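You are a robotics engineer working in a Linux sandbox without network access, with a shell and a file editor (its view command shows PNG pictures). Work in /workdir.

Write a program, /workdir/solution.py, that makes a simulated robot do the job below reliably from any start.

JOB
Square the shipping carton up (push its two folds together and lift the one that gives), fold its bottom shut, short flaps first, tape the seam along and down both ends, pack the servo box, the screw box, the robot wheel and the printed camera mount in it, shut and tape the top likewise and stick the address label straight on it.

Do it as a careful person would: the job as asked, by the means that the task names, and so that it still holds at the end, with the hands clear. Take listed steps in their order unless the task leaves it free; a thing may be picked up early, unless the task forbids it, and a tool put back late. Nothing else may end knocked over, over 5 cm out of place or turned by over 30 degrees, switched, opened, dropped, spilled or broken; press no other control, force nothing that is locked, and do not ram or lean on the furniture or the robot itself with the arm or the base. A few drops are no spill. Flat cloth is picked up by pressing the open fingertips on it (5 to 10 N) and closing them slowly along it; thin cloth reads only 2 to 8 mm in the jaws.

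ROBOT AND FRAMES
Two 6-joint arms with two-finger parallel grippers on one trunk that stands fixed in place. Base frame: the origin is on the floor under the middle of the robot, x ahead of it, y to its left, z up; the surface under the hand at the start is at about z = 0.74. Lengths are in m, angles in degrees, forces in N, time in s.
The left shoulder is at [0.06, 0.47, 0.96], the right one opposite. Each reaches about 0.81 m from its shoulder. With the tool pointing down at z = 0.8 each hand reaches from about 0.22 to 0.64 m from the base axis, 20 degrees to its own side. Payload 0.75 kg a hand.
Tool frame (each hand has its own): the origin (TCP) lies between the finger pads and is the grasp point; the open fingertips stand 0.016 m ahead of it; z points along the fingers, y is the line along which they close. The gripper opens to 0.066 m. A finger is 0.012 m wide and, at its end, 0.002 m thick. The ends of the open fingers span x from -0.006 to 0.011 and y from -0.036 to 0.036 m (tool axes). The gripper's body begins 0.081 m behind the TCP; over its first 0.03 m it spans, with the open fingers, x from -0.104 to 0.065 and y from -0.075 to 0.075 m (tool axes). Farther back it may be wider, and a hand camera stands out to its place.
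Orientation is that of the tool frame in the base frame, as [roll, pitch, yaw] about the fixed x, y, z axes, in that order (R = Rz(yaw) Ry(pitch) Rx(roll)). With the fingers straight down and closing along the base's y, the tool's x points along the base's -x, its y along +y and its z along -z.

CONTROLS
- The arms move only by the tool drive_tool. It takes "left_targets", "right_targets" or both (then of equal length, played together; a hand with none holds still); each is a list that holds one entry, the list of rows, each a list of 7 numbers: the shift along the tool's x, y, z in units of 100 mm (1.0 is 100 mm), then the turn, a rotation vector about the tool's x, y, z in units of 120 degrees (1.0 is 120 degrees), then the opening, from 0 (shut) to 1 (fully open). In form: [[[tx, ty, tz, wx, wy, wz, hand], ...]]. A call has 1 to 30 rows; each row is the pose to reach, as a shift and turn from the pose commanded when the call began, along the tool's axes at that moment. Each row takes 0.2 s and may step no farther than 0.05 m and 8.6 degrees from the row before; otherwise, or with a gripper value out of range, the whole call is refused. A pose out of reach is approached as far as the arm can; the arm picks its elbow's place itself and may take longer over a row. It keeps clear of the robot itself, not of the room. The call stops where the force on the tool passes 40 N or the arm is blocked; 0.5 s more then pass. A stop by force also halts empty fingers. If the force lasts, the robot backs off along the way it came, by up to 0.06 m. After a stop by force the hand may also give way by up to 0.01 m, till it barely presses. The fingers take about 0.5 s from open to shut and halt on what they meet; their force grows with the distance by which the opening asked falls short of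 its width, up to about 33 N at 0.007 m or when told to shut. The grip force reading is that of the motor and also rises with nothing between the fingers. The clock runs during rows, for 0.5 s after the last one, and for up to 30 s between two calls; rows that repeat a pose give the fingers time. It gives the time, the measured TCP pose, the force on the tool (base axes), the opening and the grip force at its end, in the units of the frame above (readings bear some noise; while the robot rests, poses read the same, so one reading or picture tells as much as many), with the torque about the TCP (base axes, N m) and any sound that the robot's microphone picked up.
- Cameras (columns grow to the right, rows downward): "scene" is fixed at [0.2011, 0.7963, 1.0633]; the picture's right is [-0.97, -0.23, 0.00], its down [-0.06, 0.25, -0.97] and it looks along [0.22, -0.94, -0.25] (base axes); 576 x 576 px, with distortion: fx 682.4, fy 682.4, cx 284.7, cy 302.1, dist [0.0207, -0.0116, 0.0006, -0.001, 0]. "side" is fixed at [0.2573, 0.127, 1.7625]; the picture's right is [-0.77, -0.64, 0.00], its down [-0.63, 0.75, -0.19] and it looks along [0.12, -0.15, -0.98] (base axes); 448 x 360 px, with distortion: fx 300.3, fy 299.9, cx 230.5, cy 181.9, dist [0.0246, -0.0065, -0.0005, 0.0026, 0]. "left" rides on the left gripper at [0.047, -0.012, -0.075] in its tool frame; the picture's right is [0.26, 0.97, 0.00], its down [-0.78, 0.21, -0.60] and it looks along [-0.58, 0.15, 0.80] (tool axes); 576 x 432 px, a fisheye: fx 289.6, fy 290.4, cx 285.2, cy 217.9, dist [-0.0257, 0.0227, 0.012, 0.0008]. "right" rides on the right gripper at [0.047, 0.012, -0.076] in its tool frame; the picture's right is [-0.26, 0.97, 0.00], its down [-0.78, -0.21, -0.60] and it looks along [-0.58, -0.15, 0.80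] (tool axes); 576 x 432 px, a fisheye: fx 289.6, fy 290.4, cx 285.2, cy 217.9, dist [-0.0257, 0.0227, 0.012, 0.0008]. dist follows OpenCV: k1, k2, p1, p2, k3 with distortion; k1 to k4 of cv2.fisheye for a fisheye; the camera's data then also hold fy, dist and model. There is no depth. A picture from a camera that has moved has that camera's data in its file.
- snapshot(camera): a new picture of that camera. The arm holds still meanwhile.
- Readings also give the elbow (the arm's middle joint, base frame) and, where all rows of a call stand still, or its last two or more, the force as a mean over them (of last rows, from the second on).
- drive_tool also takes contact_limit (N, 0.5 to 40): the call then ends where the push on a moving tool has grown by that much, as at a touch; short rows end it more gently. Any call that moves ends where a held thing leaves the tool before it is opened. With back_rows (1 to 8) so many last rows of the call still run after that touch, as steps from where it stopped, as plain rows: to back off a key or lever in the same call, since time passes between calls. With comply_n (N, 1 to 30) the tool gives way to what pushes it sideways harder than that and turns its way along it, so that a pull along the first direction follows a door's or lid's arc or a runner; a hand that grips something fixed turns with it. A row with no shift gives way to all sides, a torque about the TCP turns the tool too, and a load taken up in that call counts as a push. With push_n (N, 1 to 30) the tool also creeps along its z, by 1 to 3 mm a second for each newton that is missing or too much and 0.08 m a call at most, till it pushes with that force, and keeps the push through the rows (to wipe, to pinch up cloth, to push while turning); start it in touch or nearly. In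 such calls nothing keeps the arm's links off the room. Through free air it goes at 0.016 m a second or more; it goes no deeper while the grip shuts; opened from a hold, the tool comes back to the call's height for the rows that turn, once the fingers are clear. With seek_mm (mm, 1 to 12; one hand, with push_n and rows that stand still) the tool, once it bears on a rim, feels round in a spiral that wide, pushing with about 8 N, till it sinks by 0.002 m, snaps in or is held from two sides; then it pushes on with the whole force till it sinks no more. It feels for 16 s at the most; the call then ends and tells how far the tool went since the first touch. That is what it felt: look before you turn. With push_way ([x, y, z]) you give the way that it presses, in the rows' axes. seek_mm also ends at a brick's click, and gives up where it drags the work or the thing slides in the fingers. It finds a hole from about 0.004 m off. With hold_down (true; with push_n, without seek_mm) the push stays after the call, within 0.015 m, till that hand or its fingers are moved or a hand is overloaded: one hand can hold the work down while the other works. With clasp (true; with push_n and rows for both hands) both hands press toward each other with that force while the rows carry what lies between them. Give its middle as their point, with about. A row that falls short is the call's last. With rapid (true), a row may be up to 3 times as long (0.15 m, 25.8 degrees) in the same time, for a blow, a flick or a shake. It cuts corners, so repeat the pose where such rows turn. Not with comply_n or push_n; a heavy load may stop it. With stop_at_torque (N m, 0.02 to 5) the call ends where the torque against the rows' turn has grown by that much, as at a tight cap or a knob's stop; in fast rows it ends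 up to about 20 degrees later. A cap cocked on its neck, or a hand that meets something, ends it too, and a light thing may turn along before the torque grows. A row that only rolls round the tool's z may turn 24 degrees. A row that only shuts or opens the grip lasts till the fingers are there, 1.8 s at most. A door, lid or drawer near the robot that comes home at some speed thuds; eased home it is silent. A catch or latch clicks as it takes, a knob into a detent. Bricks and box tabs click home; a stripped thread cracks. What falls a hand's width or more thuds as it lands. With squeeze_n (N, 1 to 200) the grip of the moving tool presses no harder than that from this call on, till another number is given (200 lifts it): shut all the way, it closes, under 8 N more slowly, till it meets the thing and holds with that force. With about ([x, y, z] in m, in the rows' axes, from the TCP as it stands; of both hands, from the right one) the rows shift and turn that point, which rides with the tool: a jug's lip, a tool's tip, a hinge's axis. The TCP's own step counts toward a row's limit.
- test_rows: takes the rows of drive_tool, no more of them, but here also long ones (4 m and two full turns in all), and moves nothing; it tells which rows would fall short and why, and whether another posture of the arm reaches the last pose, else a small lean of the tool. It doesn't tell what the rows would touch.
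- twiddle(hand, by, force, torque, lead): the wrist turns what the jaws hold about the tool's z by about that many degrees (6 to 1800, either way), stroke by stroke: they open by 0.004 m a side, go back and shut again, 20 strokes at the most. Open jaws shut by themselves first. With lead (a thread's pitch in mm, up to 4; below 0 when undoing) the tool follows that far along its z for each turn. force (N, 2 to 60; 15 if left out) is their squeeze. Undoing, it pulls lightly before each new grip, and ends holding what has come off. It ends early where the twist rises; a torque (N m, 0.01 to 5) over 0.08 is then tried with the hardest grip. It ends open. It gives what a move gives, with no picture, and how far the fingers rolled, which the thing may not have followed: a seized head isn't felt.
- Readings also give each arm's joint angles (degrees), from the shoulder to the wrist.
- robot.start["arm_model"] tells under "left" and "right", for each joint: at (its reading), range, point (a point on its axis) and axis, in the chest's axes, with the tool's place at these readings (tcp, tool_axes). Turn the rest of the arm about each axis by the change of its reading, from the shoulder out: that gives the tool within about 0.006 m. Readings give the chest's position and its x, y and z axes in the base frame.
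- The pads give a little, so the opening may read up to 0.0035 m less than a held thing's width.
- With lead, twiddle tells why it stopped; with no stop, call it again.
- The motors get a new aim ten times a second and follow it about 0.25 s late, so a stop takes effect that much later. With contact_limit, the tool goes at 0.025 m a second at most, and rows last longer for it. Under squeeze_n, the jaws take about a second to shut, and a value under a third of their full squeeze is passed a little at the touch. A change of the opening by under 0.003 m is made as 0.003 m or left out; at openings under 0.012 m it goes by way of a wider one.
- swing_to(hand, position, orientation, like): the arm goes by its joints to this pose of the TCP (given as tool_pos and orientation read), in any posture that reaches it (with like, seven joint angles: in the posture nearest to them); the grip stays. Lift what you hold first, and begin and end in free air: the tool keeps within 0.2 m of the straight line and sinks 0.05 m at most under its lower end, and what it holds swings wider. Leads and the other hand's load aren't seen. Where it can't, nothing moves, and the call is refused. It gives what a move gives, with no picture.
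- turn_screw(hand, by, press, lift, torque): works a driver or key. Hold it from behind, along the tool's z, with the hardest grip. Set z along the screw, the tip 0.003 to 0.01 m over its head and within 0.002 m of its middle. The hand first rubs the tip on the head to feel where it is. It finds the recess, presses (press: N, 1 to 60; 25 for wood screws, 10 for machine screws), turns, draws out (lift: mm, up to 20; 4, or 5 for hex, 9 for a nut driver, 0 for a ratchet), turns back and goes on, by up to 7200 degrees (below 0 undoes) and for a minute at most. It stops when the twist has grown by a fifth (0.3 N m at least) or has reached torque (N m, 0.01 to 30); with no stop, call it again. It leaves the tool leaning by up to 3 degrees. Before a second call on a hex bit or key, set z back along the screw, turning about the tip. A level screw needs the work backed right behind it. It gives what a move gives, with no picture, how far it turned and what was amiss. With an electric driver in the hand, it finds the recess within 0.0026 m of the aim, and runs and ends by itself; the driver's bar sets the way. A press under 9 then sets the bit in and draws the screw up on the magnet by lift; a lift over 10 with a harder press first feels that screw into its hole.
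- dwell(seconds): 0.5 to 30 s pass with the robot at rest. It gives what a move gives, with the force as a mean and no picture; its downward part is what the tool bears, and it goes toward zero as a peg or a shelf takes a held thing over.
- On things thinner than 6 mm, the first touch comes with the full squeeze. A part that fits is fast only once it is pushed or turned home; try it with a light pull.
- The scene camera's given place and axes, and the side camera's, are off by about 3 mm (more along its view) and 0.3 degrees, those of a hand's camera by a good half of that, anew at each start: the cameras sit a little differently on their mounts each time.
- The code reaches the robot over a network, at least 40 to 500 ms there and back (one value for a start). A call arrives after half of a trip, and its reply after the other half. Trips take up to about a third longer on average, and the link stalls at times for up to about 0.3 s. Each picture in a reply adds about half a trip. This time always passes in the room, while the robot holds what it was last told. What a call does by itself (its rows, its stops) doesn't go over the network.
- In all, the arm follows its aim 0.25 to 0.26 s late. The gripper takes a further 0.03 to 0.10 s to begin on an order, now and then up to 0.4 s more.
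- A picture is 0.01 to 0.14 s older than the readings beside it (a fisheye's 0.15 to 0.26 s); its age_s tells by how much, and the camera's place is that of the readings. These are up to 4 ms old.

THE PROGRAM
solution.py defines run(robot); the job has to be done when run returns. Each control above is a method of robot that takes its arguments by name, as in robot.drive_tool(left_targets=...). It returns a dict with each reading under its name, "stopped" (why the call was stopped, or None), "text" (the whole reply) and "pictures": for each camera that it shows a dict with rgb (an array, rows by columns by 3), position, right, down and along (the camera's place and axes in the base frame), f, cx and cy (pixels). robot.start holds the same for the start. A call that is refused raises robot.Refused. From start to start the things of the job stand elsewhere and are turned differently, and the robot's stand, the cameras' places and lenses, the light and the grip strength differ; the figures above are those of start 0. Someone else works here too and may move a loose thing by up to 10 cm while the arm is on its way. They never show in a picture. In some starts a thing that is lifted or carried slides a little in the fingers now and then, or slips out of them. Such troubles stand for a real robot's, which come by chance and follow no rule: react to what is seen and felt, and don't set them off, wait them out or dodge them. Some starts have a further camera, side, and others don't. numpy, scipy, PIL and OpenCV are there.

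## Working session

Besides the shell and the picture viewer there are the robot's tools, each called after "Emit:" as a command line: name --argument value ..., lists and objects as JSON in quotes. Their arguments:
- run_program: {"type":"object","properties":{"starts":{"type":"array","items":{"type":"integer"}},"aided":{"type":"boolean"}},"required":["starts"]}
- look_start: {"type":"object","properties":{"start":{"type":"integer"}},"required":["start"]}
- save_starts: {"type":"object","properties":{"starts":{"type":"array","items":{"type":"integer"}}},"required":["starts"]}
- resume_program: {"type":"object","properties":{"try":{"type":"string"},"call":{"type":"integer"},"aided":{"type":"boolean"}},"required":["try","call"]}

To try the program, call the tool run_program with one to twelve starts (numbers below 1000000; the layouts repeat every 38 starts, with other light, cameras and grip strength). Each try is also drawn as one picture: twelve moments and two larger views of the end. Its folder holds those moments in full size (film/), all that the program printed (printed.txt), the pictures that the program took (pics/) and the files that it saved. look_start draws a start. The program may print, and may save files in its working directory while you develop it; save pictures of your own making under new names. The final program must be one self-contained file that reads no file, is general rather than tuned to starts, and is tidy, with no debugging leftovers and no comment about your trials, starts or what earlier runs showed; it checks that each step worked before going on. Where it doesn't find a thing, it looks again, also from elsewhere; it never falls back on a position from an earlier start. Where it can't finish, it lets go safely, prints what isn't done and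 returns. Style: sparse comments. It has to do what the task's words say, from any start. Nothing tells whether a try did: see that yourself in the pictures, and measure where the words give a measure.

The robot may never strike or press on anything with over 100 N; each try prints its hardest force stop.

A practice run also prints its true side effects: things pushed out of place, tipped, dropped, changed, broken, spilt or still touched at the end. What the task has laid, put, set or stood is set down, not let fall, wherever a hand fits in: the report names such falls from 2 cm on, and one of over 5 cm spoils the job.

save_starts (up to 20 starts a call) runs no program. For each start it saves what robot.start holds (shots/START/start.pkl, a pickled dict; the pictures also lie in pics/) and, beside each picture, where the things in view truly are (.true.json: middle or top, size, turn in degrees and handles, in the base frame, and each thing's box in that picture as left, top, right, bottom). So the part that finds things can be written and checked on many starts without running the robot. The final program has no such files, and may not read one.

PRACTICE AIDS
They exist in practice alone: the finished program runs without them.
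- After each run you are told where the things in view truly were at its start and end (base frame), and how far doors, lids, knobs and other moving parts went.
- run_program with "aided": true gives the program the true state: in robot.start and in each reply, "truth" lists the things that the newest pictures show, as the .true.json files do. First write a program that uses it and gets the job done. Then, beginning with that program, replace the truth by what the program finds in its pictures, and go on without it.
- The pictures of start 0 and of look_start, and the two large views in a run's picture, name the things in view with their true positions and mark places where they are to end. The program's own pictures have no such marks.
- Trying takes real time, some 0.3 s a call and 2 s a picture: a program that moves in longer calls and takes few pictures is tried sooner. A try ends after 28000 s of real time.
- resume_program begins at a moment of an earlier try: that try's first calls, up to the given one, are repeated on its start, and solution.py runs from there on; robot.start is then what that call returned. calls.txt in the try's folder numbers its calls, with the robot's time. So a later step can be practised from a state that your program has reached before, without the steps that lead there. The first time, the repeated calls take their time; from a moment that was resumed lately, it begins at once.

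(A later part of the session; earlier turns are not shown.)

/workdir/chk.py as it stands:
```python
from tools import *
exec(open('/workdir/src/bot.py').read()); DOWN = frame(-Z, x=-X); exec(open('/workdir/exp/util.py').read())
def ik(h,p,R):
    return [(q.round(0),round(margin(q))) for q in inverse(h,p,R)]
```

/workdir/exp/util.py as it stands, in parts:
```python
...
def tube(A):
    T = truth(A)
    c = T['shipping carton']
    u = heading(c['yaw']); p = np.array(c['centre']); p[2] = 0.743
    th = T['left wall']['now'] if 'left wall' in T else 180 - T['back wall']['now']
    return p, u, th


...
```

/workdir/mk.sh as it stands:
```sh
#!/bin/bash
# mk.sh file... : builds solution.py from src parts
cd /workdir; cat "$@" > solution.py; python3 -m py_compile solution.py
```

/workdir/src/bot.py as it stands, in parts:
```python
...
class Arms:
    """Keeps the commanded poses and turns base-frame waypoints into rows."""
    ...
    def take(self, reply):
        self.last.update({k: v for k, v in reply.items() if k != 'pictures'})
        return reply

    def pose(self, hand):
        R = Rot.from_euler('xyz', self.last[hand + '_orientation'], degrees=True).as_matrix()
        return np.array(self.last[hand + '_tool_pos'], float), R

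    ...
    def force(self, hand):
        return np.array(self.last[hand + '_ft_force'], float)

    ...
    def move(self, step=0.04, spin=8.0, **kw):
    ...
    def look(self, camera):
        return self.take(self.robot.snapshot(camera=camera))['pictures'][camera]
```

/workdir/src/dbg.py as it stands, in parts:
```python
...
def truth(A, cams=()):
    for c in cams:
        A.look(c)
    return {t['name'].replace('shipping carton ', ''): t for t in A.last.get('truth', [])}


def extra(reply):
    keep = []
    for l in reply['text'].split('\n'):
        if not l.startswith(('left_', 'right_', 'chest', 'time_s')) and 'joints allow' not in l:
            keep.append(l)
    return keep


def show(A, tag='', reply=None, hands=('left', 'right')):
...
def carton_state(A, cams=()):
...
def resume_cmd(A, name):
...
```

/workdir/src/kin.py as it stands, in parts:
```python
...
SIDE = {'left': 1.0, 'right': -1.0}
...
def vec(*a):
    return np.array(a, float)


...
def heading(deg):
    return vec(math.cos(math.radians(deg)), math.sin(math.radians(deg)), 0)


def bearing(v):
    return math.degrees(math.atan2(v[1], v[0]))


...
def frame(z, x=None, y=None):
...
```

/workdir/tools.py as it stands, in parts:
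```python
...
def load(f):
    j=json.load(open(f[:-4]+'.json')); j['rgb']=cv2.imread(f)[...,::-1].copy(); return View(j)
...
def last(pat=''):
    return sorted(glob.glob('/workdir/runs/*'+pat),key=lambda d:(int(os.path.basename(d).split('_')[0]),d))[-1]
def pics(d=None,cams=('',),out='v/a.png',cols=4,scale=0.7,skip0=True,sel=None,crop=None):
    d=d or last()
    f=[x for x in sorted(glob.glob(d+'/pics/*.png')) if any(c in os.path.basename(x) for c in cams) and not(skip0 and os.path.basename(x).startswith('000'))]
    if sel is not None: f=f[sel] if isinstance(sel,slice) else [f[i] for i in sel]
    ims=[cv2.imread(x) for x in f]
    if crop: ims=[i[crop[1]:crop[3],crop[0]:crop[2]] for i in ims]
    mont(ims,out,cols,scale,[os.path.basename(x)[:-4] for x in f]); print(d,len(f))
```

View /workdir/start0/pics/000_scene.png

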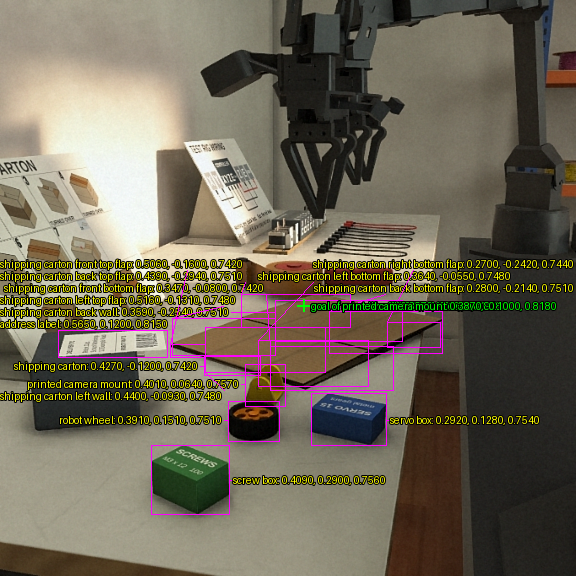

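View /workdir/start0/pics/000_side.png

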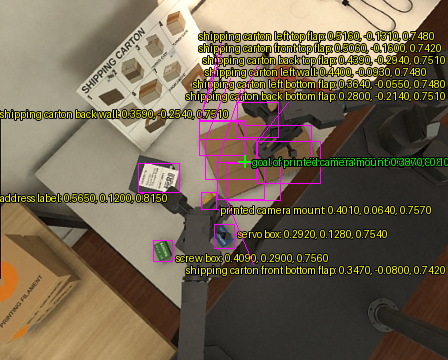

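```bash
cd /workdir; cat runs/017_start1/printed.txt | tail -40; tail -12 runs/017_start1/calls.txt; cat runs/020_start1/printed.txt | head -60
```

```text
rel 0.0016908609794161365 -0.00294230825422124 0.008736465984479969
    carton [0.409, -0.053, 0.742] yaw -78.0 tilt 0 bbf=0 btf=0 bw=150 ftf=0 lbf=0 ltf=0 lw=30 rbf=-0 rw=30
[th 40] t=37.0
   l p=[0.387  0.06   0.7512] lag=[-2.7 -8.   2. ] dR=1.4 F=[-2.6  5.6  2.2] gap=0.0000 q=[ 44.8  40.2 101.1  63.8  19.7   1.1]
   r p=[ 0.4542 -0.2804  0.8421] lag=[-7.3 23.8  9.3] dR=4.1 F=[ 1.7 -7.5 -2.7] gap=0.0000 q=[21.7 25.9 97.3 10.5 57.1  6.6]
   stops so far: 1, the hardest at 40 N
    carton [0.41, -0.052, 0.742] yaw -79.0 tilt 0 bbf=0 btf=0 bw=145 ftf=0 lbf=0 ltf=0 lw=35 rbf=-0 rw=35
[th 50] t=38.4
   l p=[0.387  0.0601 0.7511] lag=[-2.7 -8.1  2.1] dR=1.4 F=[-2.9  5.4  3.5] gap=0.0000 q=[ 44.8  40.2 101.2  63.8  19.7   1. ]
   r p=[ 0.4533 -0.264   0.8625] lag=[-10.2  25.1   6. ] dR=4.2 F=[ 1.7 -7.5 -0.9] gap=0.0000 q=[23.8 24.7 94.8 10.  60.1  9.6]
   stops so far: 1, the hardest at 40 N
    carton [0.413, -0.052, 0.742] yaw -79.0 tilt 0 bbf=0 btf=0 bw=135 ftf=0 lbf=0 ltf=0 lw=45 rbf=-0 rw=45
[th 60] t=39.8
   l p=[0.387  0.0602 0.751 ] lag=[-2.7 -8.2  2.2] dR=1.4 F=[-1.6  5.   4.1] gap=0.0000 q=[ 44.8  40.2 101.2  63.8  19.7   1. ]
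   r p=[ 0.4525 -0.2448  0.8789] lag=[-13.7  26.3   3.4] dR=4.3 F=[ -0.2 -10.    3.5] gap=0.0000 q=[26.1 24.1 92.3  9.5 62.3 12.8]
   stops so far: 1, the hardest at 40 N
    carton [0.414, -0.052, 0.742] yaw -78.0 tilt 0 bbf=0 btf=0 bw=125 ftf=0 lbf=0 ltf=0 lw=55 rbf=-0 rw=55
[th 70] t=41.3
   l p=[0.387  0.0603 0.7509] lag=[-2.7 -8.3  2.3] dR=1.4 F=[-3.3  5.2  3.9] gap=0.0000 q=[ 44.8  40.2 101.2  63.8  19.7   1. ]
   r p=[ 0.4483 -0.2157  0.8963] lag=[-14.3  19.8  -4.2] dR=3.5 F=[-4.1 -9.5  9.6] gap=0.0000 q=[29.6 24.  88.9  9.3 64.5 16. ]
   stops so far: 1, the hardest at 40 N
    carton [0.415, -0.052, 0.742] yaw -77.0 tilt 0 bbf=0 btf=0 bw=112 ftf=0 lbf=0 ltf=0 lw=68 rbf=-0 rw=68
[th 80] t=42.7
   l p=[0.3871 0.0598 0.7513] lag=[-2.8 -7.8  1.9] dR=1.4 F=[-3.6  5.   5.2] gap=0.0000 q=[ 44.8  40.2 101.1  64.   19.7   1. ]
   r p=[ 0.4352 -0.1806  0.8989] lag=[-6.3  8.8 -1.1] dR=2.1 F=[-5.6 -6.4  1.2] gap=0.0000 q=[34.1 25.3 86.2  9.3 65.5 19.3]
   stops so far: 1, the hardest at 40 N
    carton [0.414, -0.054, 0.743] yaw -78.0 tilt 1 bbf=0 btf=0 bw=95 ftf=0 lbf=0 ltf=0 lw=85 rbf=-0 rw=85
70    carton [0.412, -0.054, 0.745] yaw -79.0 tilt 1 bbf=0 bw=110 ftf=0 lbf=0 ltf=0 lw=70 rbf=-0 rtf=-0 rw=70
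60    carton [0.412, -0.054, 0.746] yaw -79.0 tilt 2 bbf=0 bw=120 ftf=0 lbf=0 ltf=0 lw=60 rbf=-0 rtf=-0 rw=60
50    carton [0.412, -0.054, 0.742] yaw -79.0 tilt 0 bbf=0 btf=0 bw=131 lbf=0 ltf=0 lw=49 rbf=-0 rtf=-0 rw=49
40    carton [0.412, -0.055, 0.742] yaw -79.0 tilt 0 bbf=0 btf=0 bw=146 lbf=0 ltf=0 lw=34 rbf=-0 rtf=-0 rw=34
30    carton [0.412, -0.055, 0.742] yaw -79.0 tilt 0 bbf=0 btf=0 bw=150 lbf=0 ltf=0 lw=30 rbf=-0 rtf=-0 rw=30
    carton [0.412, -0.055, 0.742] yaw -79.0 tilt 0 bw=150 ftf=0 lbf=0 ltf=0 lw=30 rbf=-0 rtf=-0 rw=30
    carton [0.412, -0.056, 0.742] yaw -79.0 tilt 0 bw=150 ftf=0 lbf=0 ltf=0 lw=30 rbf=-0 rtf=-0 rw=30
    carton [0.412, -0.056, 0.742] yaw -79.0 tilt 0 bw=150 ftf=0 lbf=0 ltf=0 lw=30 rbf=-0 rtf=-0 rw=30
    carton [0.412, -0.056, 0.742] yaw -79.0 tilt 0 bw=150 ftf=0 lbf=0 ltf=0 lw=30 rbf=-0 rtf=-0 rw=30
46 42.7 s drive_tool
47 42.8 s snapshot
48 44.5 s drive_tool
49 46.0 s drive_tool
50 47.4 s drive_tool
51 48.9 s drive_tool
52 50.3 s drive_tool
53 51.5 s drive_tool
54 57.2 s dwell
55 62.8 s dwell
56 68.4 s dwell
57 68.6 s snapshot
rel [ 0.0057 -0.0078 -0.0047]
[lean] t=45.5
   r p=[ 0.4372 -0.1778  0.8975] lag=[-3.9  5.9 -2.4] dR=1.4 F=[-8.1 -8.7  3.2] gap=0.0000 q=[ 44.6  36.3  69.5 -16.5  86.6  36.4]
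   stops so far: 1, the hardest at 40 N
    carton [0.417, -0.054, 0.743] yaw -77.0 tilt 1 bbf=0 btf=0 bw=94 lbf=0 ltf=0 lw=86 rbf=-0 rtf=-0 rw=86
    carton [0.403, -0.008, 0.742] yaw -77.0 tilt 0 bbf=0 btf=0 bw=146 lbf=0 ltf=0 lw=34 rbf=-0 rtf=-0 rw=34
[th 100] t=50.0
   r p=[ 0.4287 -0.1385  0.8915] lag=[-3.2  3.2  0.8] dR=1.3 F=[-8.  -9.5 -0.8] gap=0.0000 q=[ 48.4  41.8  60.9 -16.1  90.6  38.8]
   stops so far: 1, the hardest at 40 N
    carton [0.403, -0.008, 0.742] yaw -77.0 tilt 0 bbf=0 btf=0 bw=146 lbf=0 ltf=0 lw=34 rbf=-0 rtf=-0 rw=34
[th 115] t=51.7
   r p=[ 0.4226 -0.1038  0.8781] lag=[-4.4  3.   1.5] dR=1.3 F=[ -8.5 -11.8  -1.3] gap=0.0000 q=[ 51.2  48.4  51.1 -15.5  94.4  40.7]
   stops so far: 1, the hardest at 40 N
    carton [0.403, -0.008, 0.742] yaw -77.0 tilt 0 bbf=0 btf=0 bw=146 lbf=0 ltf=0 lw=34 rbf=-0 rtf=-0 rw=34
[th 128] t=53.1
   r p=[ 0.4173 -0.0777  0.8599] lag=[-4.7  3.1  1.5] dR=1.4 F=[ -9.  -13.4   0.4] gap=0.0000 q=[ 53.3  54.9  42.3 -15.1  97.3  42. ]
   stops so far: 1, the hardest at 40 N
    carton [0.403, -0.008, 0.742] yaw -77.0 tilt 0 bbf=0 btf=0 bw=146 lbf=0 ltf=0 lw=34 rbf=-0 rtf=-0 rw=34
    carton [0.403, -0.008, 0.742] yaw -77.0 tilt 0 bbf=0 btf=0 bw=146 lbf=0 ltf=0 lw=34 rbf=-0 rtf=-0 rw=34
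115    carton [0.403, -0.008, 0.742] yaw -77.0 tilt 0 bbf=0 btf=0 bw=146 fbf=0 lbf=0 lw=34 rbf=-0 rtf=-0 rw=34
100    carton [0.403, -0.008, 0.742] yaw -77.0 tilt 0 bbf=0 btf=0 bw=146 lbf=0 ltf=0 lw=34 rbf=-0 rtf=-0 rw=34
85    carton [0.403, -0.008, 0.742] yaw -77.0 tilt 0 bbf=0 btf=0 bw=146 lbf=0 ltf=0 lw=34 rbf=-0 rtf=-0 rw=34
70    carton [0.403, -0.008, 0.742] yaw -77.0 tilt 0 bbf=0 btf=0 bw=146 lbf=0 ltf=0 lw=34 rbf=-0 rtf=-0 rw=34
    carton [0.403, -0.008, 0.742] yaw -77.0 tilt 0 bbf=0 btf=0 bw=146 lbf=0 ltf=0 lw=34 rbf=-0 rtf=-0 rw=34
```

```bash
cd /workdir; cat > exp/e11.py <<'EOF'


def run(robot):
    A = Arms(robot)
    resume_cmd(A, '017_start1')
    p, u, th = tube(A); w = np.cross(Z, u)
    B = p + 0.105 * u
    pl, RL = A.pose('left'); pr, RR = A.pose('right')
    cl = A.cmd['left'][0].copy(); cr = A.cmd['right'][0].copy()
    print('rel L', (pl + RL[:, 2] * 0.016 - p) @ np.column_stack([u, w, Z]), 'rel R', (pr + RR[:, 2] * 0.016 - p) @ np.column_stack([u, w, Z]))
    for phi in (5, 10, 18, 26, 34, 42, 50):
        f = math.radians(phi)
        d = 0.21 * (1 - math.cos(f)) * u + 0.21 * math.sin(f) * Z
        r = A.move(left=[(cl + d + 0.006 * u + 0.008 * Z, RL)], right=[(cr - 0.003 * Z, A.cmd['right'][1])], step=0.01)
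        show(A, 'phi %d' % phi, r)
        carton_state(A)
        if phi in (18, 50): A.look('scene')
    A.take(robot.dwell(seconds=8)); carton_state(A)
    for phi in (40, 30, 20, 10, 0):
        f = math.radians(phi)
        d = 0.21 * (1 - math.cos(f)) * u + 0.21 * math.sin(f) * Z
        r = A.move(left=[(cl + d - 0.003 * u + 0.008 * Z, RL)], step=0.01)
        print(phi, end=''); carton_state(A)
    A.move(right=[(cr + 0.05 * u + 0.03 * Z,)], left=[(cl - 0.03 * u + 0.04 * Z,)], step=0.01); carton_state(A)
    A.look('scene')
EOF
./mk.sh src/kin.py src/bot.py src/cam.py src/dbg.py exp/util.py exp/e11.py
```

```text
(no output)
```

Emit:
resume_program --try "017_start1" --call 47 --aided true

```text
start 1: the program ran to its end; ended at 70 s after 17 calls; force stops 0; side effects: none; picture: runs/023_start1/film.png
truly, at the start (base frame, m): shipping carton middle [0.392, -0.043, 0.742], turned -77.0 degrees; servo box middle [0.318, 0.176, 0.754], turned -115.0 degrees; shipping carton inside top [0.349, -0.053, 0.818], turned -77.0 degrees; screw box middle [0.414, 0.184, 0.756], turned -37.0 degrees; robot wheel middle [0.418, 0.288, 0.751], turned 68.0 degrees; printed camera mount middle [0.33, 0.297, 0.757], turned 37.0 degrees; address label middle [0.592, 0.253, 0.815], turned -87.0 degrees; shipping carton left bottom flap middle [0.303, -0.032, 0.748], turned to 0.0 degrees (shut 90.0, open 0.0); shipping carton front bottom flap middle [0.305, -0.062, 0.742], turned to 0.0 degrees (shut 90.0, open 0.0); shipping carton left wall middle [0.385, -0.013, 0.748], turned to 2.0 degrees (shut 90.0, open 0.0); shipping carton back bottom flap middle [0.339, -0.208, 0.751], turned to 0.0 degrees (shut 90.0, open 0.0); shipping carton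 back wall middle [0.425, -0.189, 0.751], turned to 178.0 degrees (shut 90.0, open 0.0); shipping carton right bottom flap middle [0.349, -0.237, 0.744], turned to -0.0 degrees (shut 90.0, open 0.0); shipping carton left top flap middle [0.468, 0.005, 0.748], turned to 0.0 degrees (shut 90.0, open 0.0); shipping carton front top flap middle [0.479, -0.023, 0.742], turned to 0.0 degrees (shut 90.0, open 0.0); shipping carton back top flap middle [0.512, -0.169, 0.751], turned to 0.0 degrees (shut 90.0, open 0.0)
truly, at the end (base frame, m): shipping carton middle [0.417, -0.054, 0.742], turned -78.0 degrees; servo box middle [0.318, 0.176, 0.754], turned -115.0 degrees; shipping carton inside top [0.373, -0.063, 0.818], turned -78.0 degrees; screw box middle [0.414, 0.184, 0.756], turned -37.0 degrees; robot wheel middle [0.418, 0.288, 0.751], turned 68.0 degrees; printed camera mount middle [0.33, 0.297, 0.757], turned 37.0 degrees; address label middle [0.592, 0.253, 0.815], turned -87.0 degrees; shipping carton left wall middle [0.395, 0.046, 0.819], turned to 86.5 degrees (shut 90.0, open 0.0); shipping carton left bottom flap middle [0.312, 0.028, 0.819], turned to 0.0 degrees (shut 90.0, open 0.0); shipping carton left top flap middle [0.478, 0.064, 0.819], turned to 0.0 degrees (shut 90.0, open 0.0); shipping carton right wall middle [0.44, -0.163, 0.818], turned to 86.5 degrees (shut 90.0, open 0.0); shipping carton right bottom flap middle [0.357, -0.181, 0.818], turned to -0.0 degrees (shut 90.0, open 0.0); shipping carton right top flap middle [0.523, -0.145, 0.818], turned to -0.0 degrees (shut 90.0, open 0.0); shipping carton back wall middle [0.419, -0.063, 0.895], turned to 93.5 degrees (shut 90.0, open 0.0); shipping carton front bottom flap middle [0.33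, -0.073, 0.742], turned to 0.0 degrees (shut 90.0, open 0.0); shipping carton front top flap middle [0.504, -0.035, 0.742], turned to 0.1 degrees (shut 90.0, open 0.0)
truly, parts that move: shipping carton left bottom flap turns from 90 (shut) to 0 (open) degrees: 0 at the start, 0 to 0 on the way, 0 at the end; shipping carton front bottom flap turns from 90 (shut) to 0 (open) degrees: 0 at the start, 0 to 0 on the way, 0 at the end; shipping carton left wall turns from 90 (shut) to 0 (open) degrees: 2 at the start, 2 to 135 on the way, 86.5 at the end; shipping carton back bottom flap turns from 90 (shut) to 0 (open) degrees: 0 at the start, 0 to 0 on the way, 0 at the end; shipping carton back wall turns from 90 (shut) to 0 (open) degrees: 178 at the start, 45 to 178 on the way, 93.5 at the end; shipping carton right bottom flap turns from 90 (shut) to 0 (open) degrees: -0 at the start, -0 to -0 on the way, -0 at the end; shipping carton left top flap turns from 90 (shut) to 0 (open) degrees: 0 at the start, 0 to 0 on the way, 0 at the end; shipping carton front top flap turns from 90 (shut) to 0 (open) degrees: 0 at the start, 0 to 0.1 on the way, 0.1 at the end
bf=0 btf=0 bw=82 lbf=0 ltf=0 lw=98 rbf=-0 rtf=-0 rw=98
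[phi 26] t=47.9
   l p=[0.3974 0.042  0.8354] lag=[ -7.4 -16.6  17.9] dR=3.1 F=[-2.2  7.1 -4.7] gap=0.0000 q=[45.8 32.4 93.7 33.7 30.9 35.7]
   r p=[ 0.4394 -0.1853  0.8981] lag=[-10.5  13.5  -3.3] dR=2.8 F=[-4.  -9.3  3.7] gap=0.0000 q=[33.4 25.5 86.   9.1 65.5 19.4]
   stops so far: 1, the hardest at 40 N
    carton [0.422, -0.063, 0.784] yaw -79.0 tilt 24 bbf=0 btf=0 bw=73 lbf=0 ltf=0 lw=107 rbf=-0 rtf=-0 rw=107
[phi 34] t=49.1
   l p=[0.4031 0.027  0.8618] lag=[-10.  -16.   16.8] dR=2.8 F=[-1.1  6.3 -3.5] gap=0.0000 q=[46.6 31.8 88.8 29.  34.9 41.9]
   r p=[ 0.44   -0.1859  0.8979] lag=[-11.1  14.1  -3.1] dR=2.8 F=[-2.7 -8.3  3.7] gap=0.0000 q=[33.4 25.5 85.9  9.1 65.5 19.4]
   stops so far: 1, the hardest at 40 N
    carton [0.425, -0.071, 0.797] yaw -80.0 tilt 32 bbf=0 btf=0 bw=64 lbf=0 ltf=0 lw=116 rbf=-0 rtf=-0 rw=116
[phi 42] t=50.3
   l p=[0.4012 0.0013 0.8944] lag=[-4.4 -7.9  7.3] dR=1.9 F=[-5.9  8.5 -0.9] gap=0.0000 q=[48.6 31.8 82.1 25.  39.5 48.2]
   r p=[ 0.4382 -0.183   0.898 ] lag=[-9.3 11.2 -3.2] dR=2.6 F=[-3.8 -6.3  1.9] gap=0.0000 q=[33.7 25.6 85.9  9.1 65.5 19.4]
   stops so far: 1, the hardest at 40 N
    carton [0.423, -0.083, 0.814] yaw -78.0 tilt 44 bbf=0 btf=0 bw=52 lbf=0 ltf=0 lw=128 rbf=-0 rtf=-0 rw=128
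[phi 50] t=51.6
   l p=[ 0.411  -0.0159  0.9166] lag=[ -9.8 -11.3   5.5] dR=1.9 F=[-9.2 14.5  0.3] gap=0.0000 q=[49.3 33.8 74.  21.5 44.7 52.9]
   r p=[ 0.4384 -0.1831  0.8963] lag=[-9.5 11.3 -1.5] dR=2.7 F=[-0.2 -5.9  1.4] gap=0.0000 q=[33.7 25.7 85.9  9.1 65.5 19.4]
   stops so far: 1, the hardest at 40 N
    carton [0.427, -0.089, 0.825] yaw -80.0 tilt 53 bbf=0 btf=0 bw=45 lbf=0 ltf=0 lw=135 rbf=-0 rtf=-0 rw=135
    carton [0.428, -0.089, 0.825] yaw -80.0 tilt 53 bbf=0 btf=0 bw=45 lbf=0 ltf=0 lw=135 rbf=-0 rtf=-0 rw=135
40    carton [0.424, -0.076, 0.81] yaw -80.0 tilt 41 bbf=0 btf=0 bw=55 lbf=0 ltf=0 lw=125 rbf=-0 rtf=-0 rw=125
30    carton [0.421, -0.065, 0.795] yaw -79.0 tilt 31 bbf=0 btf=0 bw=65 lbf=0 ltf=0 lw=115 rbf=-0 rtf=-0 rw=115
20    carton [0.417, -0.06, 0.785] yaw -78.0 tilt 24 bbf=0 btf=0 bw=70 lbf=0 ltf=0 lw=110 rbf=-0 rtf=-0 rw=110
10    carton [0.417, -0.054, 0.766] yaw -79.0 tilt 14 bbf=0 bw=81 fbf=0 lbf=0 ltf=0 lw=99 rbf=-0 rtf=-0 rw=99
0    carton [0.418, -0.053, 0.747] yaw -79.0 tilt 3 bbf=0 bw=92 fbf=0 lbf=0 ltf=0 lw=88 rbf=-0 rtf=-0 rw=88
    carton [0.417, -0.054, 0.742] yaw -78.0 tilt 0 bbf=0 bw=94 fbf=0 ftf=0 lbf=0 ltf=0 lw=86 rbf=-0 rtf=-0 rw=86
```

```bash
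cd /workdir
head -12 runs/023_start1/printed.txt; tail -3 runs/023_start1/calls.txt; python3 -c "
from tools import *
pics(cams=('scene',),cols=3,scale=0.9)"
```

```text
rel L [-0.108  -0.0024 -0.0048] rel R [ 0.1258 -0.0055  0.14  ]
[phi 5] t=44.1
   l p=[0.3842 0.0618 0.7581] lag=[  1.6 -16.4  21.4] dR=3.5 F=[-1.7  4.4 -8.4] gap=0.0000 q=[ 45.1  39.1 100.   51.8  22.   15.2]
   r p=[ 0.4367 -0.1823  0.8984] lag=[-7.8 10.5 -3.6] dR=2.4 F=[-6.7 -9.4  4.4] gap=0.0000 q=[33.8 25.4 86.   9.3 65.5 19.4]
   stops so far: 1, the hardest at 40 N
    carton [0.414, -0.052, 0.745] yaw -78.0 tilt 2 bbf=0 btf=0 bw=95 lbf=0 ltf=0 lw=85 rbf=-0 rtf=-0 rw=85
[phi 10] t=45.2
   l p=[0.386  0.0597 0.7766] lag=[  0.3 -16.7  21.1] dR=3.4 F=[-1.8  4.7 -6.8] gap=0.0000 q=[45.1 36.9 99.5 46.8 23.7 20.5]
   r p=[ 0.4376 -0.1833  0.8982] lag=[-8.7 11.5 -3.4] dR=2.5 F=[-5.4 -8.2  5.1] gap=0.0000 q=[33.7 25.4 86.   9.2 65.5 19.4]
   stops so far: 1, the hardest at 40 N
    carton [0.415, -0.053, 0.754] yaw -78.0 tilt 7 bbf=0 btf=0 bw=90 lbf=0 ltf=0 lw=90 rbf=-0 rtf=-0 rw=90
[phi 18] t=46.4
62 67.8 s drive_tool
63 69.6 s drive_tool
64 69.8 s snapshot
/workdir/runs/023_start1 4
```

View /workdir/v/a.png

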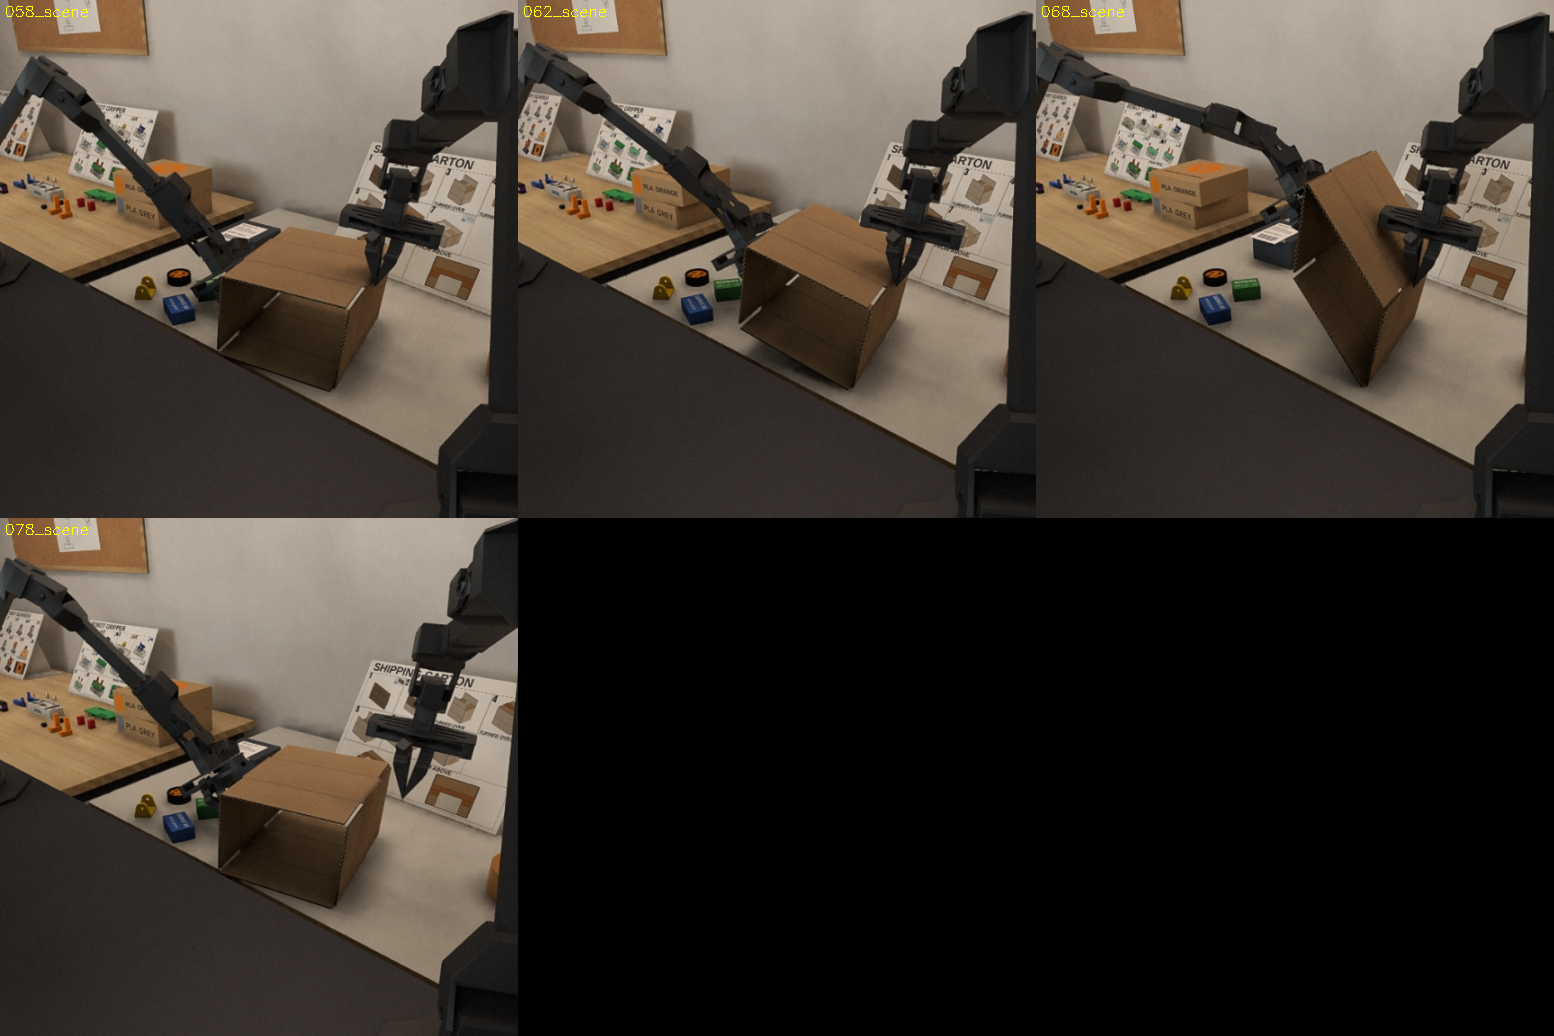

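```bash
cd /workdir; python3 -c "
import json
for t in json.load(open('shots/1/pics/000_side.true.json')):
    print(t)
" | cut -c1-420; cat tab.py | head -30; python3 tab.py | head -45
```

```text
time_s
things
from tools import *
names=set()
for i in range(38):
    T={}
    for f in glob.glob(f'shots/{i}/pics/*.true.json'):
        for t in json.load(open(f))['things']:
            T[t['name']]=t; names.add(t['name'])
    s=pickle.load(open(f'shots/{i}/start.pkl','rb'))
    c=T.get('shipping carton',{})
    def g(n):
        t=T.get(n)
        return '%.2f %5.2f %4d'%(t['centre'][0],t['centre'][1],t.get('yaw',0)) if t else '   --          '
    ins=T.get('shipping carton inside')
    print('%2d'%i,g('shipping carton'),c.get('size'),c.get('foot_top_z',[0])[0],'|L',g('address label'),'|',g('servo box'),'|',g('screw box'),'|',g('robot wheel'),'|',g('printed camera mount'), len(s['pictures']), s['left_tool_pos'][:2])
print(names)
 0 0.43 -0.12 -117 [0.21, 0.101, 0.004] 0.74 |L 0.56  0.12  -64 | 0.29  0.13  -13 | 0.41  0.29  156 | 0.39  0.15   16 | 0.40  0.06   89 4 [0.3255, 0.1376]
 1 0.39 -0.04  -77 [0.21, 0.101, 0.004] 0.74 |L 0.59  0.25  -87 | 0.32  0.18 -115 | 0.41  0.18  -37 | 0.42  0.29   68 | 0.33  0.30   37 4 [0.3862, 0.2984]
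 2 0.47 -0.22 -112 [0.21, 0.101, 0.004] 0.74 |L 0.53  0.04  -96 | 0.32  0.04 -155 | 0.33  0.22  131 | 0.42  0.04  156 | 0.42  0.13  142 4 [0.347, 0.0552]
 3    --           None 0 |L 0.50  0.29  -86 | 0.30  0.06 -160 | 0.32  0.29  -98 | 0.37  0.18  -68 | 0.44  0.08   93 4 [0.2636, 0.1189]
 4 0.43  0.00  -92 [0.21, 0.101, 0.004] 0.74 |L 0.56  0.26 -121 | 0.34  0.17    2 | 0.38  0.35   37 | 0.44  0.26  -33 | 0.29  0.36 -155 4 [0.4447, 0.3613]
 5 0.35 -0.10  -63 [0.21, 0.101, 0.004] 0.74 |L 0.51  0.22 -106 | 0.30  0.08  -64 | 0.35  0.17   28 | 0.35  0.27  -15 | 0.50  0.01  105 4 [0.3674, 0.198]
 6 0.46 -0.09  -97 [0.21, 0.101, 0.004] 0.74 |L 0.62  0.15  -77 | 0.33  0.13  110 | 0.42  0.09 -174 | 0.50  0.19   94 | 0.44  0.31   21 4 [0.3272, 0.1327]
 7 0.40 -0.15  -68 [0.21, 0.101, 0.004] 0.74 |L 0.56  0.13  -65 | 0.30  0.04  161 | 0.40  0.14  -20 | 0.41  0.03   21 | 0.56  0.01  -36 4 [0.3375, 0.1033]
 8 0.52 -0.25 -123 [0.21, 0.101, 0.004] 0.74 |L 0.59  0.03  -85 | 0.33 -0.12 -140 | 0.42  0.07 -179 | 0.44 -0.04 -170 | 0.47  0.16 -177 4 [0.345, 0.071]
 9 0.41 -0.14 -111 [0.21, 0.101, 0.004] 0.74 |L 0.56  0.13 -106 | 0.33  0.26 -133 | 0.31  0.12   95 | 0.44  0.05 -105 | 0.45  0.18  -19 4 [0.3144, 0.1616]
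10 0.41 -0.23  -90 [0.21, 0.101, 0.004] 0.74 |L 0.54  0.00  -90 | 0.32  0.17   62 | 0.42  0.06  -65 | 0.29  0.07  -43 | 0.49  0.11 -165 4 [0.2829, 0.0537]
11 0.40 -0.09  -68 [0.21, 0.101, 0.004] 0.74 |L 0.58  0.10  -98 | 0.33  0.10  -75 | 0.51  0.15   91 | 0.50  0.28  -98 | 0.43  0.20 -119 4 [0.3669, 0.1995]
12 0.42 -0.16  -90 [0.21, 0.101, 0.004] 0.74 |L 0.57  0.05  -91 | 0.35  0.07  174 | 0.35 -0.01  -94 | 0.47  0.08  -90 | 0.56  0.15   26 4 [0.3333, 0.1164]
13    --           None 0 |L 0.59  0.05  -90 | 0.34  0.16  112 | 0.36 -0.12 -132 | 0.49  0.04  176 | 0.49  0.20   42 4 [0.3373, 0.1029]
14 0.38 -0.06 -115 [0.21, 0.101, 0.004] 0.74 |L 0.50  0.21  -90 | 0.30  0.13   -3 | 0.38  0.19   91 | 0.34  0.30  148 | 0.42  0.35   35 4 [0.3204, 0.2685]
15 0.41 -0.12  -66 [0.21, 0.101, 0.004] 0.74 |L 0.58  0.15 -109 | 0.34  0.09  -45 | 0.43  0.18   -2 | 0.46  0.08 -142 | 0.55  0.28   28 4 [0.3297, 0.1268]
16 0.39 -0.17 -108 [0.21, 0.101, 0.004] 0.74 |L 0.56  0.12  -79 | 0.35  0.04  -29 | 0.28  0.28  -75 | 0.52 -0.03   78 | 0.39  0.21 -172 4 [0.3309, 0.1216]
17 0.40 -0.25  -68 [0.21, 0.101, 0.004] 0.74 |L 0.62  0.03 -106 | 0.46  0.08 -160 | 0.34  0.14    8 | 0.36  0.03  130 | 0.45  0.17   88 4 [0.3459, 0.0662]
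18 0.44 -0.20 -106 [0.21, 0.101, 0.004] 0.74 |L 0.45  0.04  -94 | 0.29 -0.02 -115 | 0.32  0.24  -59 | 0.45  0.19  167 | 0.28  0.16  -17 4 [0.3316, 0.12]
19 0.38 -0.15  -71 [0.21, 0.101, 0.004] 0.74 |L 0.58  0.08  -73 | 0.35  0.28  -16 | 0.46  0.26   38 | 0.39  0.10 -160 | 0.30  0.06  -16 4 [0.2676, 0.1089]
20 0.42 -0.19  -77 [0.21, 0.101, 0.004] 0.74 |L 0.60  0.02  -78 | 0.46 -0.00   11 | 0.35  0.07   76 | 0.43  0.20   63 | 0.32  0.17   75 4 [0.2847, 0.0408]
21 0.46 -0.20  -91 [0.21, 0.101, 0.004] 0.74 |L 0.54  0.05  -90 | 0.36 -0.00  -91 | 0.40  0.21  101 | 0.38  0.10  -41 | 0.33  0.19  163 4 [0.336, 0.107]
22 0.47 -0.17  -90 [0.21, 0.101, 0.004] 0.74 |L 0.59  0.05  -90 | 0.33 -0.02 -132 | 0.32  0.12  117 | 0.45  0.20  171 | 0.51  0.01 -125 4 [0.3355, 0.1075]
23 0.41 -0.06  -85 [0.21, 0.101, 0.004] 0.74 |L 0.60  0.20 -120 | 0.31  0.12  -74 | 0.32  0.37  169 | 0.47  0.16 -154 | 0.41  0.32 -152 4 [0.3131, 0.1645]
24    --           None 0 |L 0.45 -0.03  -76 | 0.33 -0.04   38 | 0.33  0.07  -88 | 0.44  0.12  111 | 0.37  0.19 -122 4 [0.2849, 0.0431]
25 0.42 -0.05  -69 [0.21, 0.101, 0.004] 0.74 |L 0.63  0.16 -100 | 0.37  0.15  -55 | 0.34  0.32   20 | 0.47  0.19  117 | 0.52  0.28  -62 4 [0.3109, 0.1685]
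26    --           None 0 |L 0.64  0.10  -90 | 0.53  0.05  -53 | 0.55  0.25 -133 | 0.41  0.25  141 | 0.45  0.04  105 4 [0.3325, 0.1193]
27 0.40 -0.15 -106 [0.21, 0.101, 0.004] 0.74 |L 0.56  0.07  -73 | 0.31  0.08 -131 | 0.30  0.18  -77 | 0.45  0.09  -56 | 0.39  0.18  148 4 [0.2792, 0.0752]
28 0.49 -0.22  -81 [0.21, 0.101, 0.004] 0.74 |L 0.56  0.07  -63 | 0.35  0.21  108 | 0.47  0.23 -164 | 0.51 -0.06 -104 | 0.41 -0.01  -66 4 [0.342, 0.0835]
29    --           None 0 |L 0.59  0.09 -108 | 0.34  0.00  -65 | 0.34  0.17  -71 | 0.47  0.05  -75 | 0.53  0.23   23 4 [0.3376, 0.1019]
30 0.41 -0.23  -90 [0.21, 0.101, 0.004] 0.74 |L 0.54  0.00  -90 | 0.30  0.08 -162 | 0.34  0.17 -160 | 0.48  0.14 -137 | 0.40  0.02 -103 4 [0.3388, 0.0976]
31 0.45 -0.12  -67 [0.21, 0.101, 0.004] 0.74 |L 0.57  0.13 -102 | 0.33  0.11   75 | 0.40  0.20  163 | 0.45  0.08  174 | 0.51  0.26   42 4 [0.3774, 0.1779]
32 0.35 -0.19  -81 [0.21, 0.101, 0.004] 0.74 |L 0.51  0.11 -107 | 0.38  0.27  132 | 0.40  0.17 -105 | 0.33 -0.02 -102 | 0.30  0.17 -136 4 [0.3365, 0.1058]
33 0.41 -0.17 -105 [0.21, 0.101, 0.004] 0.74 |L 0.56  0.16 -129 | 0.30  0.01   66 | 0.27  0.10  -92 | 0.43  0.03  -73 | 0.34  0.20  101 4 [0.3425, 0.0823]
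34 0.45 -0.08  -82 [0.21, 0.101, 0.004] 0.74 |L 0.55  0.14 -110 | 0.52  0.27   38 | 0.32  0.12  132 | 0.45  0.12  175 | 0.41  0.20  147 4 [0.3239, 0.1396]
35 0.38 -0.15 -100 [0.21, 0.101, 0.004] 0.74 |L 0.59  0.08  -71 | 0.29  0.07   -8 | 0.28  0.29  -15 | 0.40  0.07  -34 | 0.44  0.24  135 4 [0.3262, 0.1348]
36 0.41 -0.23  -90 [0.21, 0.101, 0.004] 0.74 |L 0.54  0.00  -90 | 0.43  0.16  158 | 0.29  0.16 -179 | 0.58 -0.14  -29 | 0.39 -0.05 -104 4 [0.2875, 0.0192]
37 0.36 -0.12   -5 [0.21, 0.101, 0.004] 0.74 |L 0.55  0.12  -73 | 0.38  0.26  -72 | 0.45  0.08 -142 | 0.32  0.14  136 | 0.49  0.27  -96 4 [0.321, 0.1473]
{'shipping carton left top flap', 'leaflet', 'robot wheel', 'shipping carton right wall', 'label feeder', 'shipping carton right bottom flap', 'shipping carton back bottom flap', 'screw box', 'shipping carton front bottom flap', 'address label', 'red tape gun', 'printed camera mount', 'shipping carton inside', 'servo box', 'shipping carton', 'shipping carton back wall', 'shipping carton left bottom flap', 'shipping carton front top flap', 'shipping carton left wall', 'shipping carton back top flap'}
```

```bash
cd /workdir; python3 -c "
import json
for t in json.load(open('shots/1/pics/000_side.true.json'))['things']:
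    t.pop('box',None)
    print(t)
" | cut -c1-400
```

```text
{'name': 'shipping carton', 'centre': [0.392, -0.043, 0.742], 'size': [0.21, 0.101, 0.004], 'yaw': -77.0, 'tilt': 0, 'foot_top_z': [0.74, 0.743]}
{'name': 'servo box', 'centre': [0.318, 0.176, 0.754], 'size': [0.068, 0.046, 0.028], 'yaw': -115.0, 'tilt': 0, 'foot_top_z': [0.74, 0.768]}
{'name': 'shipping carton inside', 'top': [0.349, -0.053, 0.818], 'size': [0.198, 0.138], 'yaw': -77.0}
{'name': 'screw box', 'centre': [0.414, 0.184, 0.756], 'size': [0.056, 0.04, 0.032], 'yaw': -37.0, 'tilt': 0, 'foot_top_z': [0.74, 0.772]}
{'name': 'robot wheel', 'centre': [0.418, 0.288, 0.751], 'size': [0.053, 0.053, 0.022], 'yaw': 68.0, 'tilt': 0, 'foot_top_z': [0.74, 0.762]}
{'name': 'printed camera mount', 'centre': [0.33, 0.297, 0.757], 'size': [0.048, 0.036, 0.035], 'yaw': 37.0, 'tilt': 0, 'foot_top_z': [0.74, 0.775]}
{'name': 'address label', 'centre': [0.592, 0.253, 0.815], 'size': [0.076, 0.114, 0.0], 'yaw': -87.0, 'tilt': 0, 'foot_top_z': [0.814, 0.816]}
{'name': 'shipping carton left bottom flap', 'centre': [0.303, -0.032, 0.748], 'handles': [[0.279, -0.062, 0.749]], 'moves': 'turns', 'axis': [0.22, -0.97, 0.03], 'pivot': [0.34, -0.024, 0.748], 'now': 0.0, 'shut_open': [90.0, 0.0]}
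{'name': 'shipping carton front bottom flap', 'centre': [0.305, -0.062, 0.742], 'handles': [[0.269, -0.036, 0.742]], 'moves': 'turns', 'axis': [-0.22, 0.98, 0.0], 'pivot': [0.343, -0.054, 0.742], 'now': 0.0, 'shut_open': [90.0, 0.0]}
{'name': 'shipping carton left wall', 'centre': [0.385, -0.013, 0.748], 'moves': 'turns', 'axis': [-0.98, -0.22, 0.0], 'pivot': [0.402, -0.086, 0.749], 'now': 2.0, 'shut_open': [90.0, 0.0]}
{'name': 'shipping carton back bottom flap', 'centre': [0.339, -0.208, 0.751], 'handles': [[0.317, -0.248, 0.751]], 'moves': 'turns', 'axis': [0.22, -0.98, 0.0], 'pivot': [0.376, -0.2, 0.751], 'now': 0.0, 'shut_open': [90.0, 0.0]}
{'name': 'shipping carton back wall', 'centre': [0.425, -0.189, 0.751], 'moves': 'turns', 'axis': [-0.98, -0.22, 0.0], 'pivot': [0.448, -0.291, 0.749], 'now': 178.0, 'shut_open': [90.0, 0.0]}
{'name': 'shipping carton right bottom flap', 'centre': [0.349, -0.237, 0.744], 'handles': [[0.315, -0.22, 0.744]], 'moves': 'turns', 'axis': [-0.22, 0.97, -0.03], 'pivot': [0.386, -0.229, 0.744], 'now': -0.0, 'shut_open': [90.0, 0.0]}
{'name': 'shipping carton left top flap', 'centre': [0.468, 0.005, 0.748], 'handles': [[0.497, 0.012, 0.748]], 'moves': 'turns', 'axis': [-0.22, 0.97, -0.03], 'pivot': [0.431, -0.003, 0.748], 'now': 0.0, 'shut_open': [90.0, 0.0]}
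{'name': 'shipping carton front top flap', 'centre': [0.479, -0.023, 0.742], 'handles': [[0.508, -0.016, 0.742]], 'moves': 'turns', 'axis': [0.22, -0.98, 0.0], 'pivot': [0.441, -0.031, 0.742], 'now': 0.0, 'shut_open': [90.0, 0.0]}
{'name': 'shipping carton back top flap', 'centre': [0.512, -0.169, 0.751], 'handles': [[0.541, -0.163, 0.751]], 'moves': 'turns', 'axis': [-0.22, 0.98, 0.0], 'pivot': [0.475, -0.178, 0.751], 'now': 0.0, 'shut_open': [90.0, 0.0]}
```

```bash
cd /workdir; cat >> exp/util.py <<'EOF'


PIV = {'left bottom flap': (-0.105, -0.05, 0), 'right bottom flap': (0.105, -0.05, 0), 'front bottom flap': (0, -0.05, -0.0765), 'back bottom flap': (0, -0.05, 0.0765),
       'left top flap': (-0.105, 0.05, 0), 'right top flap': (0.105, 0.05, 0), 'front top flap': (0, 0.05, -0.0765), 'back top flap': (0, 0.05, 0.0765)}


def box_pose(A, cams=()):
    """centre and axes (left->right, bottom->top, front->back)"""
    T = truth(A, cams)
    L = [np.array(PIV[k], float) for k in PIV if k in T]; P = [np.array(T[k]['pivot']) for k in PIV if k in T]
    if 'shipping carton' in T:
        L.append(vec(0, 0, -0.0765)); P.append(np.array(T['shipping carton']['centre']))
    for k, l in (('left wall', (-0.1065, 0, 0)), ('right wall', (0.1065, 0, 0)), ('back wall', (0, 0, 0.0765))):
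        if k in T:
            L.append(vec(*l)); P.append(np.array(T[k]['centre']))
    L = np.array(L); P = np.array(P)
    R = Rot.align_vectors(P - P.mean(0), L - L.mean(0))[0].as_matrix()
    return P.mean(0) - R @ L.mean(0), R


def box_state(A, tag='', cams=()):
    c, R = box_pose(A, cams)
    T = truth(A)
    print(tag, 't=%.0f box' % A.last['time_s'], c.round(3), 'u %.1f/%.1f' % (bearing(R[:, 0]), math.degrees(math.asin(R[2, 0]))), 'up %.1f' % math.degrees(math.atan2(R[2, 1], R[2, 2])),
          ' '.join('%s=%.0f' % (''.join(w[0] for w in k.split()), t['now']) for k, t in sorted(T.items()) if 'now' in t and abs(t['now']) > 1.5))
    return c, R


def brief(A, r=None, hands=('left', 'right')):
    print('    ', ' '.join('%s lag %s F %s' % (h[0], ((A.cmd[h][0] - A.pose(h)[0]) * 1000).round(0), A.force(h).round(0)) for h in hands), [e for e in extra(r or A.last) if 'stops so far' not in e] or '')


def clasp_pose(h, c, u, az, e, out=0.0):
    """hand on the end wall of a box whose grip centre is c; az: lean direction from up towards the far side"""
    w = np.cross(Z, u)
    n = Z * math.cos(math.radians(az)) + w * math.sin(math.radians(az))
    d = u * SIDE[h]
    R = frame(d * math.cos(math.radians(e)) - n * math.sin(math.radians(e)), x=-n)
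    return c - d * (0.108 + out) - R @ vec(-0.006, 0, 0.016), R
EOF
python3 - <<'EOF'
from chk import *
for c,u,az in ((vec(.417,-.054,.818),heading(-78),-45),(vec(.40,-.1,.9),heading(-85),-20),(vec(.39,-.15,.9),heading(-90),10),(vec(.38,-.18,.868),heading(-100),45),(vec(.38,-.18,.868),heading(-90),45),(vec(.38,-.18,.868),heading(-90),180),(vec(.38,-.18,.868),heading(-90),0)):
    for h in SIDE:
        print(h,az,ik(h,*clasp_pose(h,c,u,az,25)))
EOF
```

```text
left -45 [(array([ 45.,  38., 122., 163.,  53., 138.]), 12), (array([ 45.,  38., 122., -17., -53., -42.]), 32)]
right -45 [(array([ 16.,  41., 113., 102.,  65., 159.]), 16), (array([ 16.,  41., 113., -78., -65., -21.]), 29)]
left -20 [(array([  43.,   26.,  111.,  121.,   35., -163.]), 12), (array([ 43.,  26., 111., -59., -35.,  17.]), 44)]
right -20 [(array([  10.,   21.,  122.,   86.,   63., -161.]), 14), (array([ 10.,  21., 122., -94., -63.,  19.]), 42)]
left 10 [(array([  42.,   37.,   91.,   90.,   46., -108.]), 33), (array([ 42.,  37.,  91., -90., -46.,  72.]), 33)]
right 10 [(array([   2.,   20.,  122.,   73.,   72., -129.]), 46), (array([   2.,   20.,  122., -107.,  -72.,   51.]), 33)]
left 45 [(array([ 40.,  60.,  55.,  78.,  73., -64.]), 10), (array([  40.,   60.,   55., -102.,  -73.,  116.]), 10)]
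right 45 [(array([  -4.,   28.,  126.,   71.,   80., -106.]), 42), (array([  -4.,   28.,  126., -109.,  -80.,   74.]), 25)]
left 45 [(array([ 42.,  51.,  75.,  89.,  61., -74.]), 19), (array([ 42.,  51.,  75., -91., -61., 106.]), 19)]
right 45 [(array([  -2.,   33.,  113.,   63.,   86., -101.]), 37), (array([  -2.,   33.,  113., -117.,  -86.,   79.]), 19)]
left 180 [(array([ 47.,  66.,  79., 142.,  88.,  23.]), 4), (array([  47.,   66.,   79.,  -38.,  -88., -157.]), 4)]
right 180 [(array([ -3.,  56., 117.,  91., 115.,   8.]), 11), (array([  -3.,   56.,  117.,  -89., -115., -172.]), -10)]
left 0 [(array([  47.,   41.,   90.,  100.,   39., -124.]), 29), (array([ 47.,  41.,  90., -80., -39.,  56.]), 29)]
right 0 [(array([  -3.,   23.,  127.,   75.,   70., -148.]), 27), (array([  -3.,   23.,  127., -105.,  -70.,   32.]), 35)]
```

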